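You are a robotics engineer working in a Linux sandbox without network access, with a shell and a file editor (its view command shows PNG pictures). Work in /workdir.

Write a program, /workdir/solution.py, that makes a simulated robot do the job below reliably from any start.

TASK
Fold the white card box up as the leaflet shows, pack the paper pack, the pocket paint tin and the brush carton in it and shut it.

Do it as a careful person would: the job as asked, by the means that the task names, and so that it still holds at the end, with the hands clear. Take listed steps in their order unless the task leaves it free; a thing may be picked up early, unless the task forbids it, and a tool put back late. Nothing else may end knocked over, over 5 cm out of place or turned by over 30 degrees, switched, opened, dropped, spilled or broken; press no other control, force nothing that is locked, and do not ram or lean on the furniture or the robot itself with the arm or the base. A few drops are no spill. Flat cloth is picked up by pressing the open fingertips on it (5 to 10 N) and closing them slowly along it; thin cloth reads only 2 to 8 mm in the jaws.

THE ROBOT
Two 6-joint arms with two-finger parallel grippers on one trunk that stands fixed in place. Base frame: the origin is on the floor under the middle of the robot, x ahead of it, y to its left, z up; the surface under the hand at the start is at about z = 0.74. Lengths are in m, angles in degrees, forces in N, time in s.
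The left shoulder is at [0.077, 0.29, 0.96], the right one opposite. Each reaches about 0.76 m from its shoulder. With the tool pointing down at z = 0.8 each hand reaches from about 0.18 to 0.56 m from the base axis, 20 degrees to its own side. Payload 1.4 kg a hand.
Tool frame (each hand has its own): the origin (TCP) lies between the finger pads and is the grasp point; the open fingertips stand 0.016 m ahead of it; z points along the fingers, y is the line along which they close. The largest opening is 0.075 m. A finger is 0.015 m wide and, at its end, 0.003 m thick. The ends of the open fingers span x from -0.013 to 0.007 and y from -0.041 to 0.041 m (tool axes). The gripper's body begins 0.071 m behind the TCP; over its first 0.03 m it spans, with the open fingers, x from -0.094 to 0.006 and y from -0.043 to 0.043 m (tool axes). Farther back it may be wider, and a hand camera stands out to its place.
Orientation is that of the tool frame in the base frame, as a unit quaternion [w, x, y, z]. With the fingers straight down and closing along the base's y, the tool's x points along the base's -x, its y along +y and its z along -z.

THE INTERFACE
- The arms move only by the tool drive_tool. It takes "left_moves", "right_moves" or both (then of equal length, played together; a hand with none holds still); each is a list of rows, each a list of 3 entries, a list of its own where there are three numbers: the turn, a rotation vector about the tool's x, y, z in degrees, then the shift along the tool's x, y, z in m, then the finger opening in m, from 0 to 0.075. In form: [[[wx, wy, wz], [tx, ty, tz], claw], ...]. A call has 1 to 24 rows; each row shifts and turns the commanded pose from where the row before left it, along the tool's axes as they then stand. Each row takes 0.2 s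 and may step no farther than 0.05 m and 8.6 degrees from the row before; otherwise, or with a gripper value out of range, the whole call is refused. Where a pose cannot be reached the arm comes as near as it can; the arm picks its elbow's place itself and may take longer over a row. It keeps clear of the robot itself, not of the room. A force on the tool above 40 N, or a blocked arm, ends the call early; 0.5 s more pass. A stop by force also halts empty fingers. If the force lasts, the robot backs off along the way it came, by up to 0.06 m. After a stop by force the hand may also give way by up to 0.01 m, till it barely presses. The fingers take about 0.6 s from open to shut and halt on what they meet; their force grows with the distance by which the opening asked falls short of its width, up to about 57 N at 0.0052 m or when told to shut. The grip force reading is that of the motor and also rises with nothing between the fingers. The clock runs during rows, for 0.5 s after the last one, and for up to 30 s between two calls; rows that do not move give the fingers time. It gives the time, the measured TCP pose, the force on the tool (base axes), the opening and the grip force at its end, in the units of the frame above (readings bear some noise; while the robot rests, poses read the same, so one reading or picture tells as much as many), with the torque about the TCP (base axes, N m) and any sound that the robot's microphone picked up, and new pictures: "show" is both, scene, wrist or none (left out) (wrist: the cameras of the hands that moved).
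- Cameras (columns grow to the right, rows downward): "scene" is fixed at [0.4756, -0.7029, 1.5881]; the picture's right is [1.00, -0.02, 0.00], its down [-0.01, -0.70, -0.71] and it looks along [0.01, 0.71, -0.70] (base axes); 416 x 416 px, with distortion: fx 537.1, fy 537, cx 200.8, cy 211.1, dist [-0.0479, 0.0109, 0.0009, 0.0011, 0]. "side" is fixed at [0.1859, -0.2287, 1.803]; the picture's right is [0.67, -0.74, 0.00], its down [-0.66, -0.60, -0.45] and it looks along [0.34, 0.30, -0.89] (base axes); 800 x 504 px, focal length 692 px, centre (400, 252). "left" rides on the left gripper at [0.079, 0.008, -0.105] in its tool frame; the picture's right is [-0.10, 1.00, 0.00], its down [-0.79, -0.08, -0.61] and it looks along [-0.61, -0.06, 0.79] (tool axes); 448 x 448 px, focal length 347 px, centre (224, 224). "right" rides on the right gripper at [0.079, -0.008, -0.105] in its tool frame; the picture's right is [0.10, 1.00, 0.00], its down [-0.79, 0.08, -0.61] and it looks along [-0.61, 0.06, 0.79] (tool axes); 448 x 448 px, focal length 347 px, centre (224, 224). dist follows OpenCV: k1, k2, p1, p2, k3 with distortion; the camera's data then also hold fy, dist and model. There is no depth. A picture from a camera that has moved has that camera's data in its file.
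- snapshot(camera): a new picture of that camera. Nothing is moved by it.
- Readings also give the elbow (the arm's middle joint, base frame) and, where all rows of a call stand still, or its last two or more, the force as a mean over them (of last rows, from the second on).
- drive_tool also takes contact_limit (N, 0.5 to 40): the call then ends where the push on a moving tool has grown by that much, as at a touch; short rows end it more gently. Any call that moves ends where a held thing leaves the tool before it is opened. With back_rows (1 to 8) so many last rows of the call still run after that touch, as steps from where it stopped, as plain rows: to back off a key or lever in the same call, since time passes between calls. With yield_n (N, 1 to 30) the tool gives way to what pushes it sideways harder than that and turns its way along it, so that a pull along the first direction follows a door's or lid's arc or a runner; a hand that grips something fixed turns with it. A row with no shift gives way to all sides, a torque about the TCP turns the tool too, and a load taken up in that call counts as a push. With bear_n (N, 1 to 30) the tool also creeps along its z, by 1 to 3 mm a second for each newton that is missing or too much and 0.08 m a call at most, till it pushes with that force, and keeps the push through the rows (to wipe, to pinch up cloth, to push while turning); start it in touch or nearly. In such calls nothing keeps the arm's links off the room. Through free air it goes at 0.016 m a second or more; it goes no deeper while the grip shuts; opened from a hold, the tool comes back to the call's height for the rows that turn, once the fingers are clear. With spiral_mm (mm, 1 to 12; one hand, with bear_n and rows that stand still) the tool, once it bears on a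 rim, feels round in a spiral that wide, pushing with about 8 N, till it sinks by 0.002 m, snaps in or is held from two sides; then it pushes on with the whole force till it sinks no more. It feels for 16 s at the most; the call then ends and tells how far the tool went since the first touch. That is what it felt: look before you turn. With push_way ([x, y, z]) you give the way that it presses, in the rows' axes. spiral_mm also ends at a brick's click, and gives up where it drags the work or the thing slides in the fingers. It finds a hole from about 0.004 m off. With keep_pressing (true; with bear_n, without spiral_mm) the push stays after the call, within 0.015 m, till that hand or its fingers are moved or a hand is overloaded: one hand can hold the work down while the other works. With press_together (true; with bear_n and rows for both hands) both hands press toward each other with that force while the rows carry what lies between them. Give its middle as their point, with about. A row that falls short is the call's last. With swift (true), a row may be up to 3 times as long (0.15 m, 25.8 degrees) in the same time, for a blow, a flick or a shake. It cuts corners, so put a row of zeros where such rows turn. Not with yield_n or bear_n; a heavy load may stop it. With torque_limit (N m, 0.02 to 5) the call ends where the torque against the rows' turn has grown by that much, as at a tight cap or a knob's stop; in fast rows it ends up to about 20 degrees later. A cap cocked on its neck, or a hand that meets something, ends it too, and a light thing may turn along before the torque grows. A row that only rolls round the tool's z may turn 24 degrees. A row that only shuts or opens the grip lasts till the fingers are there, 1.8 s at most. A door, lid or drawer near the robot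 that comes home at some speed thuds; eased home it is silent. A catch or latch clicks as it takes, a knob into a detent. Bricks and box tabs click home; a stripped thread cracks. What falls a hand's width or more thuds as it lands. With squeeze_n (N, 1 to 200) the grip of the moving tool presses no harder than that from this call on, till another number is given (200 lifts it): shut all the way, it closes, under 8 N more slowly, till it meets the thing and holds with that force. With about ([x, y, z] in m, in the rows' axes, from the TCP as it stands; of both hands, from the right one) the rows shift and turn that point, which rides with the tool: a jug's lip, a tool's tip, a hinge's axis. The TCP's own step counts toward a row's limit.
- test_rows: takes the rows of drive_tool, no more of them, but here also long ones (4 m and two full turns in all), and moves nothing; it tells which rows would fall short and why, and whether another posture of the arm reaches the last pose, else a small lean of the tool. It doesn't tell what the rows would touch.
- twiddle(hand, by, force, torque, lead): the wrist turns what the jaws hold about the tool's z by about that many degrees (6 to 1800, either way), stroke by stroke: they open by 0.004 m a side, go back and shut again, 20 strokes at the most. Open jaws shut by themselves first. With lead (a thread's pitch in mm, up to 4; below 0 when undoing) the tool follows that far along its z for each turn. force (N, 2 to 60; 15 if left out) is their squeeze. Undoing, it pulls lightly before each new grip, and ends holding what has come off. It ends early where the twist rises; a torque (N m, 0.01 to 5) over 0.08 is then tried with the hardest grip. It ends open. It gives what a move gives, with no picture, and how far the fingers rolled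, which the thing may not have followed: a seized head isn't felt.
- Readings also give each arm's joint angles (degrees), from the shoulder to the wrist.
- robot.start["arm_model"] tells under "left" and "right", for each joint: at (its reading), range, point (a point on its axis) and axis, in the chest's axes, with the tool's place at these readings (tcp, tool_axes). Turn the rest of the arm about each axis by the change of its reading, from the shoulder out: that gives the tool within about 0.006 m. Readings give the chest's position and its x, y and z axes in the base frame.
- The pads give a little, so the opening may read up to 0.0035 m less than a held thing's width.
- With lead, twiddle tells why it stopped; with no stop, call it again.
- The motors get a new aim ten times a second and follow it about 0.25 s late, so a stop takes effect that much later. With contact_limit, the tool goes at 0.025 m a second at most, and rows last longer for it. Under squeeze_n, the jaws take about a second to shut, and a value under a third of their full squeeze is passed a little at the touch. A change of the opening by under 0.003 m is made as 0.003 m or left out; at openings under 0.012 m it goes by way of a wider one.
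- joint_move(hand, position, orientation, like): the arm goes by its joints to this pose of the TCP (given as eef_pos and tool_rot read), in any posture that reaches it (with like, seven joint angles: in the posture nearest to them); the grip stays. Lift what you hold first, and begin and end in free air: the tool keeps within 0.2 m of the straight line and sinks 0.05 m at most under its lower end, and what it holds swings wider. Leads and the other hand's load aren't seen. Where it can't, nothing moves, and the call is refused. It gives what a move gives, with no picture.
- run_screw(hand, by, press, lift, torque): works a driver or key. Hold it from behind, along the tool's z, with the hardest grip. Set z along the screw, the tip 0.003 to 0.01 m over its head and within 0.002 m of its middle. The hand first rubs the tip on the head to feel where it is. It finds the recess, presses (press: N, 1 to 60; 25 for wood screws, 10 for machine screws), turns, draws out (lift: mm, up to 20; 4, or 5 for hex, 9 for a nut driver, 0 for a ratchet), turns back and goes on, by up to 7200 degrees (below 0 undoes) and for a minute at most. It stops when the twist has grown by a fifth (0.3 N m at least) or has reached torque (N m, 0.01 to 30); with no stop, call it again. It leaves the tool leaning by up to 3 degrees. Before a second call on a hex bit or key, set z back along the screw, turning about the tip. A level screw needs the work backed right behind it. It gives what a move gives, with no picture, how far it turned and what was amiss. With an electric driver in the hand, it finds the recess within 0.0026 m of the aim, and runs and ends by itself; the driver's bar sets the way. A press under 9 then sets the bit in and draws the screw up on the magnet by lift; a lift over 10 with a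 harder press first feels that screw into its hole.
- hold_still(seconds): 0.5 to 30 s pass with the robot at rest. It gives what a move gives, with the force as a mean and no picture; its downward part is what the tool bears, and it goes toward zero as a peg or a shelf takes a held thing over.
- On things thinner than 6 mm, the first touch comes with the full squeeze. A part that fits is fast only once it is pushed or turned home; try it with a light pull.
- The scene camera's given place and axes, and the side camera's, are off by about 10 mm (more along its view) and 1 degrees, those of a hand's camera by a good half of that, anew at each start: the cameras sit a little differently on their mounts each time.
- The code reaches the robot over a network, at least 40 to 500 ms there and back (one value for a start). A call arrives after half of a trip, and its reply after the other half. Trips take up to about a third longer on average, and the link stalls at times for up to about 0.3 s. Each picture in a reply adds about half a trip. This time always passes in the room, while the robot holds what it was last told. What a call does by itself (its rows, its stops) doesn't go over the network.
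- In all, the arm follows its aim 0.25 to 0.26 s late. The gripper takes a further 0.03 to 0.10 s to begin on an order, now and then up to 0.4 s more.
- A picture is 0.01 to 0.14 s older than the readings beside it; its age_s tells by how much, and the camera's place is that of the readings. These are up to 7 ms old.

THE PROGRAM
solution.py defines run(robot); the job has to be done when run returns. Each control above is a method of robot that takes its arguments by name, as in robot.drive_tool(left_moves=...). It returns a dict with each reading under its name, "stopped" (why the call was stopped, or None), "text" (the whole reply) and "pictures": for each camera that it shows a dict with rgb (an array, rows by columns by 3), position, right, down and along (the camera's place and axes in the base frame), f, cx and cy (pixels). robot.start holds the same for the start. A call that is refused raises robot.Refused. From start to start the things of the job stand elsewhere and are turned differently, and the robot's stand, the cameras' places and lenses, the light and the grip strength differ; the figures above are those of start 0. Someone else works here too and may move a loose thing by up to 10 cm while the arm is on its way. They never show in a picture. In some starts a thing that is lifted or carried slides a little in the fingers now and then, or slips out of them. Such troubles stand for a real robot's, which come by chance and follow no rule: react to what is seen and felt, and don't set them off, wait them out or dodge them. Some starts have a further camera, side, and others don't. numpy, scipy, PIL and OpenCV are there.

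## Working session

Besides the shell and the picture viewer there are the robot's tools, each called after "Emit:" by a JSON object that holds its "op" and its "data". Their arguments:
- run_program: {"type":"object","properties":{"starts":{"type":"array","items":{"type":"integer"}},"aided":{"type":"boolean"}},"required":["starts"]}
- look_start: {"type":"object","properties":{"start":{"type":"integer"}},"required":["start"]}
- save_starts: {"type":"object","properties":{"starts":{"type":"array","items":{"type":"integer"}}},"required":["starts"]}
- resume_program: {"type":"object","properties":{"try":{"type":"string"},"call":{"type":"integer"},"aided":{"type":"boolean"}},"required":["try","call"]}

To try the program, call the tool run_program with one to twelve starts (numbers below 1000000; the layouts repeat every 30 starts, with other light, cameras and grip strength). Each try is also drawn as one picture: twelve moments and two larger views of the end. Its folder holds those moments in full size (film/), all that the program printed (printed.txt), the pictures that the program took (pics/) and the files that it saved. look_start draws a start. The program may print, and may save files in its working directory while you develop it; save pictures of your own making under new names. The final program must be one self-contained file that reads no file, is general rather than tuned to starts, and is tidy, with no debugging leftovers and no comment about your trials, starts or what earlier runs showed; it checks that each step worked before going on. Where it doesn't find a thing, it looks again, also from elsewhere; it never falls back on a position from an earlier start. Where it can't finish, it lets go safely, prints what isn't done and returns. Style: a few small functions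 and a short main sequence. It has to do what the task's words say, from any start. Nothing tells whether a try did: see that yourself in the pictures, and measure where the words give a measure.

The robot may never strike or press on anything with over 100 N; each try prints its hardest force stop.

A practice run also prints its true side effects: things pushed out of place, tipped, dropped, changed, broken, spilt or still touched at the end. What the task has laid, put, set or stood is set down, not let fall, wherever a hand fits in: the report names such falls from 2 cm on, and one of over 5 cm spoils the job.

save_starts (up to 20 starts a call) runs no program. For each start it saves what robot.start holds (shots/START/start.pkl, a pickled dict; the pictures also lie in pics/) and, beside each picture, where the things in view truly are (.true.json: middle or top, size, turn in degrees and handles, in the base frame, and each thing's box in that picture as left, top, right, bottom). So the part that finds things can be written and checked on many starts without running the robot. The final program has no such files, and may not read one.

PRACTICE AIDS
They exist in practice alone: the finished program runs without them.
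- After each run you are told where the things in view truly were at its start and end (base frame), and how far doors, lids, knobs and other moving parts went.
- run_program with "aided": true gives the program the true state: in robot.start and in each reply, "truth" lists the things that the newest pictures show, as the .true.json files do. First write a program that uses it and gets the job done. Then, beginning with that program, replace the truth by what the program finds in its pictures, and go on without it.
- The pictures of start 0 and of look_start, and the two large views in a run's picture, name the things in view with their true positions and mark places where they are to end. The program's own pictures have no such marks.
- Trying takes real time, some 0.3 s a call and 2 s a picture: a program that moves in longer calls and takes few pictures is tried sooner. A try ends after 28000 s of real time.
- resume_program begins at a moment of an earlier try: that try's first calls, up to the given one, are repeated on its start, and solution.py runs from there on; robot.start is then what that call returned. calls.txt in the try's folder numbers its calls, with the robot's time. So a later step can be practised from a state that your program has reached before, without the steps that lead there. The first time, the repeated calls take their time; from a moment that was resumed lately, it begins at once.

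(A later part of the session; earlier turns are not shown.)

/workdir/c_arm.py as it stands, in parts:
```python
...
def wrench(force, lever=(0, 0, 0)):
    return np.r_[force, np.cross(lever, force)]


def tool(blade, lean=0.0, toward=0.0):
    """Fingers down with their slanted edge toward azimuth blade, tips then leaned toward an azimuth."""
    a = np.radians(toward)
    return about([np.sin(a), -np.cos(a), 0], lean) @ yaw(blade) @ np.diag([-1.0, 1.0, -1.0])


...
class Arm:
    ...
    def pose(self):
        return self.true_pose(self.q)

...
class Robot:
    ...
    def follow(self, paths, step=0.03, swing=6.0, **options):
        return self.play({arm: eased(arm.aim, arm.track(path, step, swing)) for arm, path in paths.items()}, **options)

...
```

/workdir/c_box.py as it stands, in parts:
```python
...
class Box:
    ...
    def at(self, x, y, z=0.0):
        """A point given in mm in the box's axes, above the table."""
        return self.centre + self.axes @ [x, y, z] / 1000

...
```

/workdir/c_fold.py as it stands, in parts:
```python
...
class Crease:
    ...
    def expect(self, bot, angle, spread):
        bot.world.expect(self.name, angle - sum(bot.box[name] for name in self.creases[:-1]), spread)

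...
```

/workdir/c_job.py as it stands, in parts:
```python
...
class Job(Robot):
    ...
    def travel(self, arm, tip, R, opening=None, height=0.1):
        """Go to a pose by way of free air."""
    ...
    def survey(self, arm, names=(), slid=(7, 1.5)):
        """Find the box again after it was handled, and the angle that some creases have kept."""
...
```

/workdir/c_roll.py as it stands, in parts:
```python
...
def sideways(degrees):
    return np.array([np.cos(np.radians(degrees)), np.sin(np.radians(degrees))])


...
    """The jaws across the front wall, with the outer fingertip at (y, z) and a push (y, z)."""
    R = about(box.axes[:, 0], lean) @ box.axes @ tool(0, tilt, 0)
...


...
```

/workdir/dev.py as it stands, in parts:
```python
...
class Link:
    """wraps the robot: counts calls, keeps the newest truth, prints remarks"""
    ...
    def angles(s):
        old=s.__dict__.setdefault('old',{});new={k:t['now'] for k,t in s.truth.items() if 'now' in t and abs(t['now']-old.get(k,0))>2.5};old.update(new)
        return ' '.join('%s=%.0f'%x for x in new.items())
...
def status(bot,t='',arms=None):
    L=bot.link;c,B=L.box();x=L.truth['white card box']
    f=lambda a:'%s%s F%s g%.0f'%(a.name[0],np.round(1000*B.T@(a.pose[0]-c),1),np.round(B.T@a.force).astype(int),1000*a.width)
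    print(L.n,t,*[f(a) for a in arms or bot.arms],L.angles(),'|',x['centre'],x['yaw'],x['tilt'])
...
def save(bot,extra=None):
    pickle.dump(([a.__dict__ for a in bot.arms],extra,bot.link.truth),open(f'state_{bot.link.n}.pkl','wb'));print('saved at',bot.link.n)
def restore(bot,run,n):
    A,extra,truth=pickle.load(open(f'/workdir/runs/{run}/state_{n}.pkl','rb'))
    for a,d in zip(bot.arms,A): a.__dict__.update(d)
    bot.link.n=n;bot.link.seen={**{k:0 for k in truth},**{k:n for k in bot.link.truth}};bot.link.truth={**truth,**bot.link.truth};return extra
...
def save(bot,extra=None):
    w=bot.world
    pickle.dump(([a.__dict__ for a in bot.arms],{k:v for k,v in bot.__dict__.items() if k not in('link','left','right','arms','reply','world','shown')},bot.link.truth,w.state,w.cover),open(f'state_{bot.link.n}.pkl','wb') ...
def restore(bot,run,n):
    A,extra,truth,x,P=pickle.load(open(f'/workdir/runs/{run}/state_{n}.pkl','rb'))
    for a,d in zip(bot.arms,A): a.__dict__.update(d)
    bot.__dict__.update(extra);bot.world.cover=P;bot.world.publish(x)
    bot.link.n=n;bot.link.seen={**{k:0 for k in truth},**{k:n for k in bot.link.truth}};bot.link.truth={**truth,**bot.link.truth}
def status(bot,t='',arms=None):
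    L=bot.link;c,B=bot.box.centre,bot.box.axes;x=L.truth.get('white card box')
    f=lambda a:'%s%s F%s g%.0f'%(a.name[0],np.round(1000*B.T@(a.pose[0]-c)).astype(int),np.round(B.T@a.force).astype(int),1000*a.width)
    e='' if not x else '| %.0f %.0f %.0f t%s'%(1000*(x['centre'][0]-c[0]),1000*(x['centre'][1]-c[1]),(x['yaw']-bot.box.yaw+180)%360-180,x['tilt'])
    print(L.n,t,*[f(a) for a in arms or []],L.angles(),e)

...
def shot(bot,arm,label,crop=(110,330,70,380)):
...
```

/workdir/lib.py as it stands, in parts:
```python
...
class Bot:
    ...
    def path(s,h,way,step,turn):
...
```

```bash
cd /workdir; cat c_job.py c_fold.py
```

```text
from c_see import *

# ---------------------------------------------------------------- moving about and looking

PARK = {"left": (0.20, 0.47, 0.97), "right": (0.20, -0.47, 0.97)}


def azimuth(vector):
    return np.degrees(np.arctan2(vector[1], vector[0]))


def first_reachable(arm, choices):
    """The first list of (tip, orientation, ...) poses that the arm reaches all of."""
    for poses in choices:
        if all(arm.posture(*pose[:2]) is not None for pose in poses):
            return poses
    raise Failed(f"the {arm.name} hand does not reach there")


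class Job(Robot):
    def __init__(self, link):
        super().__init__(link)
        self.world = World(self)
        self.fixed = [name for name in ("side", "scene") if name in link.start["pictures"]]

    @property
    def box(self):
        return self.world.box

    def picture(self, name):
        return Picture(name, self.link.snapshot(camera=name)["pictures"][name], self)

    def rise(self, arm, height):
        tip, R = arm.goal
        if tip[2] < TABLE + height - 0.003:
            self.move(arm, np.r_[tip[:2], TABLE + height], R)

    def travel(self, arm, tip, R, opening=None, height=0.1):
        """Go to a pose by way of free air."""
        self.rise(arm, height)
        above = np.r_[tip[:2], max(tip[2], TABLE + height)]
        q = arm.posture(above, R)
        if q is None or not self.swing(arm, q, opening):
            raise Failed(f"the {arm.name} hand cannot get there")
        if tip[2] < above[2] - 0.001:
            self.move(arm, tip, R)

    def park(self, arm, height=0.1):
        tip = np.array(PARK[arm.name])
        self.travel(arm, tip, tool(azimuth(tip - arm.points[0])), OPEN, height)

    def look(self, arm):
        """Bring the estimate up to date from a hand's camera."""
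        picture = self.picture(arm.name)
        self.world.observe(picture)
        self.shown = picture
        return picture

    def calibrate(self, arm, target):
        """Learn the arm's errors from several views of the blank."""
        ahead = azimuth(target - arm.points[0])
        reach = np.linalg.norm((target - arm.points[0])[:2])
        pictures = []
        for radius, height, roll, lean, aside in ((-0.06, 0.17, 0, 5, 0), (0.0, 0.13, 70, 15, 30), (0.02, 0.1, -70, 15, -30),
                                                  (-0.1, 0.1, 0, 20, 0)):
            tip = arm.points[0] * [1, 1, 0] + yaw(ahead) @ [min(reach, 0.45) + radius, 0, TABLE + height]
            self.travel(arm, tip, tool(ahead + roll, lean, ahead + aside), OPEN)
            pictures.append(self.look(arm))
        self.world.observe_fingertips(pictures)

    def survey(self, arm, names=(), slid=(7, 1.5)):
        """Find the box again after it was handled, and the angle that some creases have kept."""
        world = self.world
        world.loosen(*slid)
        pictures = [self.picture(name) for name in (arm.name, *self.fixed[:1])]
        shares = [world.observe(picture, names) for picture in pictures]
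        if names:
            for name in names[::-1]:
                world.scan(pictures, name)
            shares += [world.observe(picture) for picture in pictures]
        check(self, pictures, names, shares)

    def pin(self, arm, point, R, push=-22 * UP, back=0.07):
        """Hold the card down with the shut fingertips, which come in along their own length."""
        self.travel(arm, point + 0.012 * UP - back * R[:, 2], R, 0.0)
        self.move(arm, point + 0.012 * UP, step=0.02)
        self.follow({arm: [(point - 0.003 * UP,), (point, R, None, wrench(push))]}, step=0.008)

    def unpin(self, arm, back=0.09):
        tip, R = arm.goal
        self.retreat(arm, [(None, None, None, FREE), (tip + 0.015 * UP,), (tip + 0.02 * UP - back * R[:, 2],)])
from dev import check
from c_job import *
import itertools
from dev import shot, status, felt, true_angle, lean as leaned

# ---------------------------------------------------------------- folding

# Panels that are raised from the table: width, and where along the crease the hand may work (mm).
FLAT = {"left side": (49.7, (30, 50, 0, -30)), "right side": (49.7, (30, 50, 0, -30)),
        "left wing": (40.7, (15,)), "right wing": (40.7, (15,)), "flap": (41.4, (0, -35)), "inner": (50.1, (0,))}


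class Crease:
    """A panel whose crease lies on the table, seen in a cut across the crease."""

    def __init__(self, box, name, along=0.0, blade=1, tilt=0.0):
        k = NAMES.index(name)
        self.name, self.hold = name, (along, blade, tilt)
        self.creases = ("top", "inner") if name == "inner" else (name,)
        self.axis = box.hinges[k]
        self.out = cross(UP, self.axis)
        way = box.axes[:, 1] if abs(self.axis @ box.axes[:, 1]) > 0.5 else box.axes[:, 0]
        self.origin = np.mean([box.pivots[NAMES.index(n)] for n in self.creases], axis=0) + along / 1000 * way
        self.width, self.angle = FLAT.get(name, (50.1,))[0], sum(box[n] for n in self.creases)
        self.upright = tool(azimuth(blade * self.axis), tilt, azimuth(blade * self.axis))

    def point(self, out, up):
        """A point out from the crease and up from the table, in mm."""
        return np.r_[self.origin[:2], TABLE] + (out * self.out + up * UP) / 1000

    def arc(self, angle, radius, behind=0.0):
        """A point on the panel folded to an angle, or behind it."""
        return self.origin + about(self.axis, angle) @ (radius * self.out - behind * UP) / 1000

    def expect(self, bot, angle, spread):
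        bot.world.expect(self.name, angle - sum(bot.box[name] for name in self.creases[:-1]), spread)

    def hand(self, lean):
        """Jaws across the crease, turned about it the way that the panel folds."""
        return about(self.axis, lean) @ self.upright

    def straddle(self, inner, outer, depth=0.0):
        """Tip, turn and opening that put the inner fingertip on one point, and the outer pad on another."""
        span = outer - inner
        lean = np.degrees(np.arctan2(span[2], span @ self.out) - np.arcsin(depth / np.linalg.norm(span)))
        opening = np.sqrt(span @ span - depth ** 2)
        return inner + about(self.axis, lean) @ self.out * opening / 2, self.hand(lean), opening


def reach_crease(bot, arm, name):
    """A place along the crease and a turn of the hand at which it can do all its work there."""
    for tilt in (0, 12, -12, 24, -24, 36):
        for along in FLAT[name][1]:
            for blade in (1, -1):
                crease = Crease(bot.box, name, along, blade, tilt)
                poses = [(28, 0, -3), (15, 75, 0), (-10, 75, 0), (10, 15, 18), (5, 20, 35), (-15, 25, 35), (-35, 5, 10)]
                if all(arm.posture(crease.point(out, up), crease.hand(lean)) is not None for out, up, lean in poses):
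                    return crease
    raise Failed(f"the {name} is out of reach")


def sprung(peak):
    """The angle that a crease keeps after it was bent to a peak."""
    return max(0.68 * (peak - 18), 0.0)


def bear_down(bot, arm, tip, R, push):
    """Lower the open jaws onto the card and press."""
    bot.follow({arm: [(np.r_[tip[:2], arm.goal[0][2]], R, OPEN), (tip + 0.012 * UP,)]}, step=0.02)
    return bot.follow({arm: [(tip - 0.001 * UP,), (tip - 0.002 * UP, R, OPEN, push)]}, step=0.006, swing=4)


def lift_off(bot, arm, crease):
    tip = arm.goal[0]
    bot.retreat(arm, [(None, None, OPEN, arm.push / 2), (None, None, OPEN, FREE), (tip + 0.01 * UP,), (tip + 0.015 * UP,),
                      (crease.point(12, 75), crease.hand(0))])


def prise(bot, arm, crease, most=46, squeeze=12):
    """Lift a panel by its edge, with the inner fingertip holding the card down."""
    start = crease.angle if crease.angle > 4 else 0
    edge = crease.arc(start, crease.width, 1.4)
    depth = edge[2] - TABLE
    inner = edge + (CARD - depth) * UP - (OPEN - 0.007) * crease.out
    tip, R, _ = crease.straddle(inner, edge + 0.007 * crease.out, depth)
    bear_down(bot, arm, tip, R, wrench(-19 * UP, 0.5 * (inner - tip)))
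    tip, R, span = crease.straddle(inner, edge, depth)
    bot.follow({arm: [(tip - 0.002 * UP, R, span - 0.015)] * 3}, squeeze_n=squeeze)
    t = '%.0f/%.0f gf%.0f' % (1000 * arm.width, 1000 * span, arm.grip)
    crease.expect(bot, crease.angle + 3, 6)
    if arm.width > span - 0.011:
        inner = edge + (CARD - depth) * UP - arm.width * crease.out
        steps = []
        for share in np.linspace(1, 6, 6) / 6:
            angle = start + most * share
            edge = crease.arc(angle, crease.width, 1.4)
            tip, R, span = crease.straddle(inner, edge, depth)
            raising = about(crease.axis, angle) @ UP * 4 * min((angle - start) / 15, 1)
            steps.append((tip - 0.002 * UP, R, span - 0.015,
                          wrench(-27 * UP - 4.5 * share * crease.out, inner - tip) + wrench(raising, edge - tip)))
        bot.play({arm: arm.track(steps, 0.05, 16)})
        if arm.grip > 2:
            R = arm.pose[1]
            height = 0.004 + arm.width * abs(R[2, 1]) + depth * abs(R[2, 2])
            crease.expect(bot, max(sprung(np.degrees(np.arcsin(min(1000 * height / crease.width, 1)))), start), 3)
        print('  prise', t, 'lean %.0f g%.0f/%.0f gf%.0f' % (leaned(bot, arm, crease), 1000 * arm.width, 1000 * arm.opening, arm.grip),
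              [true_angle(bot, n) for n in crease.creases], 'guess %.0f' % bot.box[crease.name])
    lift_off(bot, arm, crease)


def pinch(bot, arm, crease):
    """Close the jaws on a raised panel while they lift it; gives how far from the crease they hold it, or None."""
    R = crease.hand(0)
    depth = min(crease.arc(crease.angle, crease.width, 1.4)[2] - TABLE - 0.004, 0.03)

    def pose(angle, gap=None):
        slant = np.radians(angle)
        gap = depth / np.tan(slant) + CARD / np.sin(slant) if gap is None else gap
        return crease.arc(angle, crease.width, 1.4) - depth * UP - crease.out * gap / 2, R, max(gap - 0.003, 0)

    tip = pose(crease.angle, OPEN - 0.026)[0]
    bot.follow({arm: [(np.r_[tip[:2], arm.goal[0][2]], R, OPEN), (tip,)]}, step=0.015)
    angles = np.degrees(np.arctan2(1, np.linspace(1 / np.tan(np.radians(crease.angle)), 0, 9)))
    bot.follow({arm: [pose(angle) for angle in angles]}, step=0.012)
    bot.follow({arm: [(None, None, 0.0)] * 4})
    status(bot, 'pinched %.0f gf%.0f' % (1000 * depth, arm.grip), [arm])
    return crease.width - 1000 * depth if arm.width > 0.001 else None


def bend(bot, arm, crease, radius, start, end):
    """Turn a pinched panel about its crease."""
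    angles = np.linspace(start, end, int(abs(end - start) / 6) + 2)[1:]
    push = np.r_[-2 * UP, 0.3 * crease.axis] if end > 90 else FREE
    bot.follow({arm: [(crease.arc(angle, radius), crease.hand(angle - 90), 0.0, push) for angle in angles]}, swing=8)
    crease.expect(bot, sprung(max(start, end)), 8)


def crush(bot, arm, crease, most, hold=3, press=25):
    """Push a standing panel over with the outer finger, while the inner fingertip holds the card down."""
    radius = 0.6 * crease.width
    depth = (crease.width - radius) / 1000
    inner = crease.point(-crease.width - 3, 2.8)
    steps = []
    for angle in np.linspace(crease.angle, most, 12):
        by_edge = crease.straddle(inner, crease.arc(angle, crease.width, 1.4), depth)
        tip, R, span = by_edge if angle < 122 else crease.straddle(inner, crease.arc(angle, radius, 1.4))
        outer = 2 * tip - inner
        load = np.interp(angle, [crease.angle, 100, 150], [0, 5, 11]) * (about(crease.axis, angle) @ UP)
        steps.append((tip, R, span - 0.001, wrench(-press * UP - load, inner - tip) + wrench(load, outer - tip)))
    R = steps[0][1]
    tip = inner + OPEN / 2 * unit(steps[0][0] - inner)
    bear_down(bot, arm, tip, R, wrench(-19 * UP, inner - tip))
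    bot.play({arm: arm.track(steps, 0.05, 12)})
    bot.link.hold_still(seconds=hold)
    status(bot, 'crushed %.0f gf%.0f' % (leaned(bot, arm, crease), arm.grip), [arm])
    bot.play({arm: arm.track([(*step[:3], step[3] * share) for step, share in zip(steps[::-2], (1, 1, 0.8, 0.6, 0.4))], 0.05, 12)})
    crease.expect(bot, sprung(most - 5), 8)
    lift_off(bot, arm, crease)


def let_go(bot, arm):
    tip = arm.goal[0]
    bot.follow({arm: [(tip, None, 0.03, FREE)] * 2 + [(tip, None, OPEN), (np.r_[tip[:2], TABLE + 0.08],)]})


def find_crease(bot, arm, name):
    """Hover over a panel and measure it."""
    crease = reach_crease(bot, arm, name)
    bot.travel(arm, crease.point(12, 75), crease.hand(0), OPEN, 0.075)
    bot.survey(arm, crease.creases)
    return Crease(bot.box, name, *crease.hold)


def take_panel(bot, arm, name):
    """Raise a panel until the jaws hold it upright; gives its crease and the radius held."""
    for _ in range(5):
        crease = find_crease(bot, arm, name)
        if crease.angle < 23:
            prise(bot, arm, crease)
        elif radius := pinch(bot, arm, crease):
            crease.expect(bot, sprung(90), 8)
            return crease, radius
        else:
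            crease.expect(bot, crease.angle, 12)
            let_go(bot, arm)
    raise Failed(f"the {name} does not come up")


def fold_panel(bot, arm, name, least, peak):
    """Fold a panel so far past upright that it keeps the least angle when it springs back."""
    for _ in range(9):
        crease = find_crease(bot, arm, name)
        if crease.angle > least:
            return
        if crease.angle < 23:
            prise(bot, arm, crease)
        elif crease.angle > 60:
            crush(bot, arm, crease, peak)
        else:
            if radius := pinch(bot, arm, crease):
                most = 120
                while most < 130 and arm.posture(crease.arc(most + 5, radius), crease.hand(most - 80)) is not None:
                    most += 5
                bend(bot, arm, crease, radius, 90, most)
                bot.link.hold_still(seconds=4)
                status(bot, 'bent %d' % most, [arm])
                bend(bot, arm, crease, radius, most, 90)
            else:
                crease.expect(bot, crease.angle, 12)
            let_go(bot, arm)
    raise Failed(f"the {name} does not stay up")


def carry(bot, arm, place):
    """Slide the box that the hand holds to another place."""
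    world, (tip, R), centre = bot.world, arm.goal, bot.box.centre
    start = world.state[world.PLACE].copy()
    change = np.r_[place[:2] - start[:2], wrap(place[2] - start[2])]
    shares = np.linspace(0, 1, 3 + int(abs(change[2]) / 10))[1:]
    bot.follow({arm: [(centre + np.r_[change[:2], 0] * share / 1000 + yaw(change[2] * share) @ (tip - centre),
                       yaw(change[2] * share) @ R) for share in shares]}, step=0.012, swing=4)
    world.reset(world.PLACE, start + change, [6, 6, 2])


def ear_pose(box, name, angle, flip, height=22):
    """The jaws on an ear that is turned by an angle."""
    across, along = 1 if "right" in name else -1, 1 if "back" in name else -1
    way = yaw(across * along * angle) @ box.axes[:, 1] * along
    return box.at(86.5 * across, 73.2 * along, height) + 0.035 * way, tool(azimuth(way) + flip)


def plan_ear(bot, name, most):
    """The turn of the left hand on an ear and the right hand's hold on the card that leave most room between them."""
    box, plans = bot.box, []
    for flip in (0, 180):
        postures = [bot.left.posture(*ear_pose(box, name, angle, flip, height))
                    for angle in np.linspace(0, most, 6) for height in (22, 75)]
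        if any(q is None for q in postures):
            continue
        swept = np.concatenate([bot.left.hull(q) for q in postures])
        for across, lean, toward in itertools.product((0, 40, -40), (30, 45), (90, 60, 120)):
            R = box.axes @ tool(90, lean, toward)
            q = bot.right.posture(box.at(across, -105 if "back" in name else -160, 2.8), R)
            if q is not None:
                plans.append((min(clearance(swept, bot.right.hull(q)), 0.04), -len(plans), flip, across, R))
    if not plans:
        raise Failed(f"the {name} is out of reach")
    return max(plans)


def fold_ear(bot, name, most=135):
    """Pinch an ear and turn it into the box, while the right hand holds the card down."""
    arm, start = bot.left, bot.box[name]
    room, _, flip, across, R = plan_ear(bot, name, most)
    print('  plan', name, round(1000 * room), flip, across)

    def pose(angle, height=22):
        return ear_pose(bot.box, name, angle, flip, height)

    bot.travel(arm, *pose(start, 75), 0.06, 0.075)
    bot.survey(arm)
    bot.pin(bot.right, bot.box.at(across, -105 if "back" in name else -160, 2.8), R)
    bot.move(arm, *pose(start), step=0.02)
    bot.move(arm, opening=0.0)
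    status(bot, 'ear', [arm])
    bot.follow({arm: [pose(angle) for angle in np.linspace(start, most, 19)[1:]]}, swing=8)
    bot.link.hold_still(seconds=4)
    status(bot, 'turned', [arm])
    bot.follow({arm: [pose(angle) for angle in np.linspace(most, 80, 8)[1:]]}, swing=8)
    bot.follow({arm: [(None, None, 0.04)] * 3 + [pose(80, 75)]})
    bot.unpin(bot.right)
    bot.world.expect(name, sprung(most), 10)
    bot.survey(arm, (name,))
```

```bash
cd /workdir; cat c_roll.py dev.py solution.py
```

```text
from c_fold import *
from dev import shot, save

# ---------------------------------------------------------------- the rolled front wall


def sideways(degrees):
    return np.array([np.cos(np.radians(degrees)), np.sin(np.radians(degrees))])


def front_pose(box, tilt, x, y, z, lean, opening, *push):
    """The jaws across the front wall, with the outer fingertip at (y, z) and a push (y, z)."""
    R = about(box.axes[:, 0], lean) @ box.axes @ tool(0, tilt, 0)
    return box.at(x, *([y, z] + opening / 2 * sideways(lean))), R, opening / 1000, wrench(box.axes @ [0, *push])


def raising(box, tilt):
    """The outer finger gets under the front wall and swings it up."""
    start, keys = max(box["front"], 0), []
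    for angle in np.linspace(start, 83, 10):
        along, normal = sideways(180 - angle), sideways(90 - angle)
        y, z = [-70.5, -5.6] + np.interp(angle, [0, 45], [57, 51]) * along - 1.4 * normal
        force = np.interp(angle - start, [0, 15], [0, 4]) * normal - 2 * along * (angle < 50)
        keys.append([np.interp(angle, [35, 83], [-8, -35]), min(y, -83), max(z, 2), np.interp(angle, [45, 83], [46, 54]), 75, *force])
    x, y, z = keys[0][:3]
    return [front_pose(box, tilt, *key) for key in [[x, y - 18, z + 25, 46, 75, 0, 0], [x, y - 15, z, 46, 75, 0, 0]] + keys]


def rolling(box, tilt):
    """The inner fingertip takes the inner wall over and down."""
    keys = [[-84, 42, 55, 60, 3, 0], [-84, 42, 55, 47, 2, 0], [-88, 36, 48, 45, 0, -4], [-94, 32, 35, 45, -2, -7],
            [-98, 30, 22, 42, -3, -8], [-98, 27, 12, 36, -3, -10], [-93, 22, 8, 28, -2, -8], [-86, 20, 6, 18, 0, -4]]
    return [front_pose(box, tilt, -35, *key) for key in keys]


def roll_front(bot):
    left, right = bot.arms
    tilt, R = 26, bot.box.axes @ tool(0, 25, -70)
    bot.pin(left, bot.box.at(20, 25, 2.8), R, bot.box.axes @ [0, -2, -22], 0.03)
    tip, Q = raising(bot.box, tilt)[0][:2]
    bot.travel(right, tip + 0.03 * UP, Q, OPEN, 0.1)
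    bot.survey(right, ("front",))


def roll_rest(bot):
    left, right = bot.arms
    tilt = 26
    assert bot.follow({right: raising(bot.box, tilt)}, step=0.007, swing=2)
    status(bot, 'raised', [right, left]); save(bot)
    bot.guide(right, rolling(bot.box, tilt), (5, 9)); shot(bot, right, 'down')
    bot.follow({right: [front_pose(bot.box, tilt, -35, -76, 18, 2, 0, 0, -3)] * 3}, step=0.01)
    status(bot, 'clamped', [right, left]); save(bot)


def seat_front(bot):
    left, right = bot.arms
    box = bot.box
    R = box.axes @ tool(90, 23, -120)
    ang = lambda: [true_angle(bot, n) for n in ('front', 'top', 'inner')]
    y = (box.axes.T @ (right.pose[0] - box.centre))[1] * 1000
    bot.follow({left: [(None, None, None, FREE), (box.at(20, 25, 20),), (box.at(35, 35, 95),), (box.at(50, 20, 95), R), (box.at(60, y, 80),)]}, step=0.02)
    shot(bot, left, 'over')
    bot.move(right, None, None, 0.012, FREE); status(bot, 'loose', [right])
    save(bot)
    for dy in (16, 12, 8, 4, 0, -4):
        bot.follow({left: [(box.at(60, y + dy, 70), R, None, FREE)]}, step=0.01)
        bot.follow({left: [(box.at(60, y + dy, 52), R, None, wrench(-4 * UP))]}, step=0.006)
        status(bot, 'touch %d %s' % (dy, ang()), [left]); shot(bot, left, str(dy))
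        bot.follow({left: [(box.at(60, y + dy, 70), R, None, FREE)]}, step=0.01)
import pickle, numpy as np
np.set_printoptions(precision=4,suppress=True,linewidth=200)
SHORT={'left side':'L','right side':'R','left back ear':'LB','right back ear':'RB','left front ear':'LF','right front ear':'RF','back wall':'back','front wall':'front','wall top':'top','inner wall':'inner','lid':'lid','lid flap':'flap','left lid wing':'LW','right lid wing':'RW'}
class Link:
    """wraps the robot: counts calls, keeps the newest truth, prints remarks"""
    def __init__(s,robot,n=0):
        s.r=robot;s.start=robot.start;s.Refused=robot.Refused;s.n=n;s.truth={};s.seen={};s.note(robot.start)
    def note(s,r):
        for t in r.get('truth') or []:
            k=t['name'].replace('white card box ','');k=SHORT.get(k,k);s.truth[k]=t;s.seen[k]=s.n
    def __getattr__(s,name):
        def call(**kw):
            s.n+=1;r=getattr(s.r,name)(**kw);s.note(r)
            if r['stopped']: print('  STOP',s.n,r['stopped'][:200])
            if name!='test_rows':
              for l in r['text'].split('\n'):
                if any(w in l for w in('short','sound','heard','click','thud')): print('  !',s.n,l[:220])
            return r
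        return call
    def angles(s):
        old=s.__dict__.setdefault('old',{});new={k:t['now'] for k,t in s.truth.items() if 'now' in t and abs(t['now']-old.get(k,0))>2.5};old.update(new)
        return ' '.join('%s=%.0f'%x for x in new.items())
    def box(s):
        t=s.truth['white card box'];c=np.array(t['centre']);c[2]=0.74
        a=np.radians(t['yaw']);return c,np.array([[np.cos(a),-np.sin(a),0],[np.sin(a),np.cos(a),0],[0,0,1]])
def status(bot,t='',arms=None):
    L=bot.link;c,B=L.box();x=L.truth['white card box']
    f=lambda a:'%s%s F%s g%.0f'%(a.name[0],np.round(1000*B.T@(a.pose[0]-c),1),np.round(B.T@a.force).astype(int),1000*a.width)
    print(L.n,t,*[f(a) for a in arms or bot.arms],L.angles(),'|',x['centre'],x['yaw'],x['tilt'])
def snap(bot,*cams):
    for c in cams: r=bot.link.snapshot(camera=c)
    return r['pictures'].get(c)
def save(bot,extra=None):
    pickle.dump(([a.__dict__ for a in bot.arms],extra,bot.link.truth),open(f'state_{bot.link.n}.pkl','wb'));print('saved at',bot.link.n)
def restore(bot,run,n):
    A,extra,truth=pickle.load(open(f'/workdir/runs/{run}/state_{n}.pkl','rb'))
    for a,d in zip(bot.arms,A): a.__dict__.update(d)
    bot.link.n=n;bot.link.seen={**{k:0 for k in truth},**{k:n for k in bot.link.truth}};bot.link.truth={**truth,**bot.link.truth};return extra
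CAL18={'left':[-1.4,1.4,-1.,3.9,-1.,-0.6,-0.02,-0.4,1.04,0.7,-0.1,-0.4,5.5,-2,-1.7],'right':[0.2,2.,-1.1,1.3,2.2,0.7,-0.09,-0.02,0.2,-0.2,0.1,0.7,-8.6,-1.3,3.5]}
def draw(w,p,scale=1):
    import cv2
    px,n,free,_,_=w.linearise(p,w.state);im=cv2.resize(p.rgb[...,::-1].copy(),None,fx=scale,fy=scale)
    for u,k,f in zip((px+0.5)*scale-0.5,n,free):
        cv2.line(im,tuple(np.rint(u*16).astype(int)),tuple(np.rint((u+2*k)*16).astype(int)),(0,0,255) if f else (255,0,0),1,cv2.LINE_AA,4)
    return im
import os,time
START=int(os.getcwd().split('start')[-1]) if 'start' in os.getcwd() else -1
def save(bot,extra=None):
    w=bot.world
    pickle.dump(([a.__dict__ for a in bot.arms],{k:v for k,v in bot.__dict__.items() if k not in('link','left','right','arms','reply','world','shown')},bot.link.truth,w.state,w.cover),open(f'state_{bot.link.n}.pkl','wb'));print('saved at',bot.link.n)
def restore(bot,run,n):
    A,extra,truth,x,P=pickle.load(open(f'/workdir/runs/{run}/state_{n}.pkl','rb'))
    for a,d in zip(bot.arms,A): a.__dict__.update(d)
    bot.__dict__.update(extra);bot.world.cover=P;bot.world.publish(x)
    bot.link.n=n;bot.link.seen={**{k:0 for k in truth},**{k:n for k in bot.link.truth}};bot.link.truth={**truth,**bot.link.truth}
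def status(bot,t='',arms=None):
    L=bot.link;c,B=bot.box.centre,bot.box.axes;x=L.truth.get('white card box')
    f=lambda a:'%s%s F%s g%.0f'%(a.name[0],np.round(1000*B.T@(a.pose[0]-c)).astype(int),np.round(B.T@a.force).astype(int),1000*a.width)
    e='' if not x else '| %.0f %.0f %.0f t%s'%(1000*(x['centre'][0]-c[0]),1000*(x['centre'][1]-c[1]),(x['yaw']-bot.box.yaw+180)%360-180,x['tilt'])
    print(L.n,t,*[f(a) for a in arms or []],L.angles(),e)

def felt(a):
    """force that the tip exerts, from the joint errors"""
    G=a.give(a.q)[:,:3];e=getattr(a,'sent',a.q)-a.q;W=1/np.array([0.35,1.25,0.8,0.55,0.7,0.6])
    return np.linalg.lstsq(G*W[:,None],e*W,rcond=None)[0]
def status(bot,t='',arms=None):
    L=bot.link;c,B=bot.box.centre,bot.box.axes;x=L.truth.get('white card box')
    i=lambda v:','.join('%.0f'%k for k in v)
    f=lambda a:'%s(%s)F(%s)g%.0f'%(a.name[0],i(1000*B.T@(a.pose[0]-c)),i(B.T@felt(a)),1000*a.width)
    e='' if not x else '| %.0f %.0f %.0f t%s'%(1000*(x['centre'][0]-c[0]),1000*(x['centre'][1]-c[1]),(x['yaw']-bot.box.yaw+180)%360-180,x['tilt'])
    print(L.n,t,*[f(a) for a in arms or []],L.angles(),e)
def sync(bot,spread=3):
    """feed the true crease angles"""
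    M={'L':'left side','R':'right side','LB':'left back ear','RB':'right back ear','LF':'left front ear','RF':'right front ear','LW':'left wing','RW':'right wing'}
    for k,t in bot.link.truth.items():
        n=M.get(k,k)
        if 'now' in t and n in NAMES: bot.world.expect(n,t['now'],spread if abs(t['now'])>3 else 0.5)
from c_box import NAMES

LOG=[]
def logtau(bot,a):
    from c_arm import cross,TIP
    r=bot.reply;tip,R,pts,ax=a.forward(a.q);tcp=tip-R@TIP
    tau=cross(ax,tcp-pts)@np.array(r[a.name+'_ft_force'])+ax@np.array(r[a.name+'_wrist_torque'])
    LOG.append((tau,a.sent-a.q,a.q));pickle.dump(LOG,open('tau.pkl','wb'))
def lean(bot,a,c):
    z=a.pose[1][:,2];return np.degrees(np.arctan2(z@c.out,-z[2]))

KEY={'left side':'L','right side':'R','left back ear':'LB','right back ear':'RB','left front ear':'LF','right front ear':'RF','left wing':'LW','right wing':'RW'}
def true_angle(bot,n): return bot.link.truth.get(KEY.get(n,n),{}).get('now',np.nan)
def check(bot,pictures,names,shares):
    import cv2
    w=bot.world
    print(bot.link.n,'see',*['%s %.0f/%.0f'%(KEY.get(n,n),bot.box[n],true_angle(bot,n)) for n in names],'at %.0f %.0f %.0f'%tuple(w.state[w.PLACE]),np.round(shares,1) if min(shares)<0.6 else '')
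    for p in pictures: cv2.imwrite('see_%03d_%s.jpg'%(bot.link.n,p.name),draw(w,p))
    pickle.dump((pictures,w.state,w.cover,names,[true_angle(bot,n) for n in NAMES]),open('see_%03d.pkl'%bot.link.n,'wb'))
    if FIX:
        for n in names:
            if abs(bot.box[n]-true_angle(bot,n))>6: w.expect(n,true_angle(bot,n),2)
FIX=False

def restore_see(bot,run,n,base=('016_start18',18)):
    """state from a survey's pickle"""
    restore(bot,*base)
    P,x,C,names,tr=pickle.load(open(f'/workdir/runs/{run}/see_{n:03d}.pkl','rb'))
    getattr(bot,P[0].name).__dict__.update(P[0].arm.__dict__)
    bot.world.cover=C;bot.world.publish(x);bot.link.n=n
SHOTS=[]
def shot(bot,arm,label,crop=(110,330,70,380)):
    import cv2
    from mont import mont
    name=arm if isinstance(arm,str) else arm.name
    p=bot.picture(name);p.calibrate(bot.world.state[bot.world.PARTS[name]])
    im=draw(bot.world,p)
    if p.arm and crop: im=im[crop[0]:crop[1],crop[2]:crop[3]]
    SHOTS.append((im,'%d %s %s'%(bot.link.n,label,'')))
    mont([s[0] for s in SHOTS],'shots.png',4 if im.shape[1]<450 else 2,1.0,[s[1] for s in SHOTS])
import sys; sys.path.insert(0,'/workdir')
from c_roll import *
from dev import *
def run(robot):
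    bot=Job(Link(robot));left,right=bot.arms;w=bot.world
    restore(bot,'061_start18',388);bot.link.angles();box=bot.box
    R = box.axes @ tool(90, 23, -120)
    ang = lambda: [true_angle(bot, n) for n in ('front', 'top', 'inner')]
    y=-75
    bot.follow({left: [(box.at(60, y, 70), R, None, FREE)]}, step=0.01)
    for f in (4,15, 22, 28, 33):
        bot.follow({left: [(box.at(60, y, 53), R, None, wrench(-f * UP))]}, step=0.006,swing=3)
        status(bot, 'press %d %s %s' % (f, ang(),bot.reply['left_ft_force']), [left])
    shot(bot, left, 'pressed'); shot(bot, right, 'pressed')
    bot.follow({right: [(None, None, 0.0)] * 3}); status(bot, 'shut %s' % ang(), [right])
    bot.follow({right: [(None, None, 0.016)] * 3}); status(bot, 'loose %s' % ang(), [right])
    bot.follow({right: [(None, None, 0.0)] * 3}); status(bot, 'shut %s' % ang(), [right])
    bot.follow({left: [(box.at(60, y, 53), R, None, FREE),(box.at(60, y, 80),)]}, step=0.01)
    bot.follow({right: [(None, None, 0.03)] * 3}); status(bot, 'loose %s' % ang(), [right])
    shot(bot, left, 'free'); shot(bot, right, 'free');save(bot)
```

```bash
cd /workdir; ls; ls runs/062_start18 runs/062_start18/film; cat runs/062_start18/printed.txt | tail -40
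```

```text
__pycache__
apex.py
armfit.py
c_arm.py
c_box.py
c_fold.py
c_job.py
c_roll.py
c_see.py
dev.py
fits.pkl
flat.py
lay.pkl
lib.py
mont.py
pics
refine.py
runs
shots
solution.py
start0
t2.py
t_c.py
t_find.py
t_fric.py
t_guard.py
t_hand.py
t_lay.py
t_plan.py
t_plan2.py
t_plan3.py
t_plan4.py
t_reach.py
t_scan.py
t_top.py
v
runs/062_start18:
calls.txt
film
film.png
pics
printed.txt
shots.png
solution.py
state_403.pkl

runs/062_start18/film:
00_750s.png
01_750s.png
02_750s.png
03_790s.png
04_790s.png
05_790s.png
06_790s.png
07_790s.png
08_790s.png
09_810s.png
10_810s.png
11_810s.png
390 press 4 [90.5, 55.7, 120.5] [-0.3, 2.6, 7.0] l(59,-73,55)F(1,-3,-7)g0  | 15 -4 -1 t0
391 press 15 [90.3, 57.4, 118.1] [1.4, 2.0, 17.5] l(58,-73,52)F(0,-2,-17)g0 top=57 inner=118 | 15 -4 -2 t1
392 press 22 [89.7, 69.8, 107.4] [1.0, 2.9, 23.8] l(56,-71,48)F(-0,-2,-24)g0 top=70 inner=107 | 15 -4 -2 t0
393 press 28 [89.7, 69.9, 107.4] [2.4, 1.5, 28.5] l(54,-71,44)F(-0,-2,-29)g0  | 15 -4 -2 t0
394 press 33 [89.7, 69.9, 107.3] [2.9, 1.6, 31.5] l(54,-71,42)F(-1,-1,-34)g0  | 15 -4 -2 t0
397 shut [89.9, 73.1, 107.2] r(-30,-76,24)F(1,1,-5)g8 top=73 | 15 -4 -2 t1
  ! 398 heard: click, click
398 loose [89.5, 90.0, 90.5] r(-31,-75,24)F(1,1,-5)g15 top=90 inner=90 | 15 -4 -2 t0
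399 shut [89.5, 90.6, 90.0] r(-30,-76,24)F(1,1,-4)g9  | 15 -4 -2 t0
401 loose [89.4, 89.0, 90.2] r(-32,-75,22)F(1,1,-4)g30  | 15 -4 -2 t0
saved at 403
```

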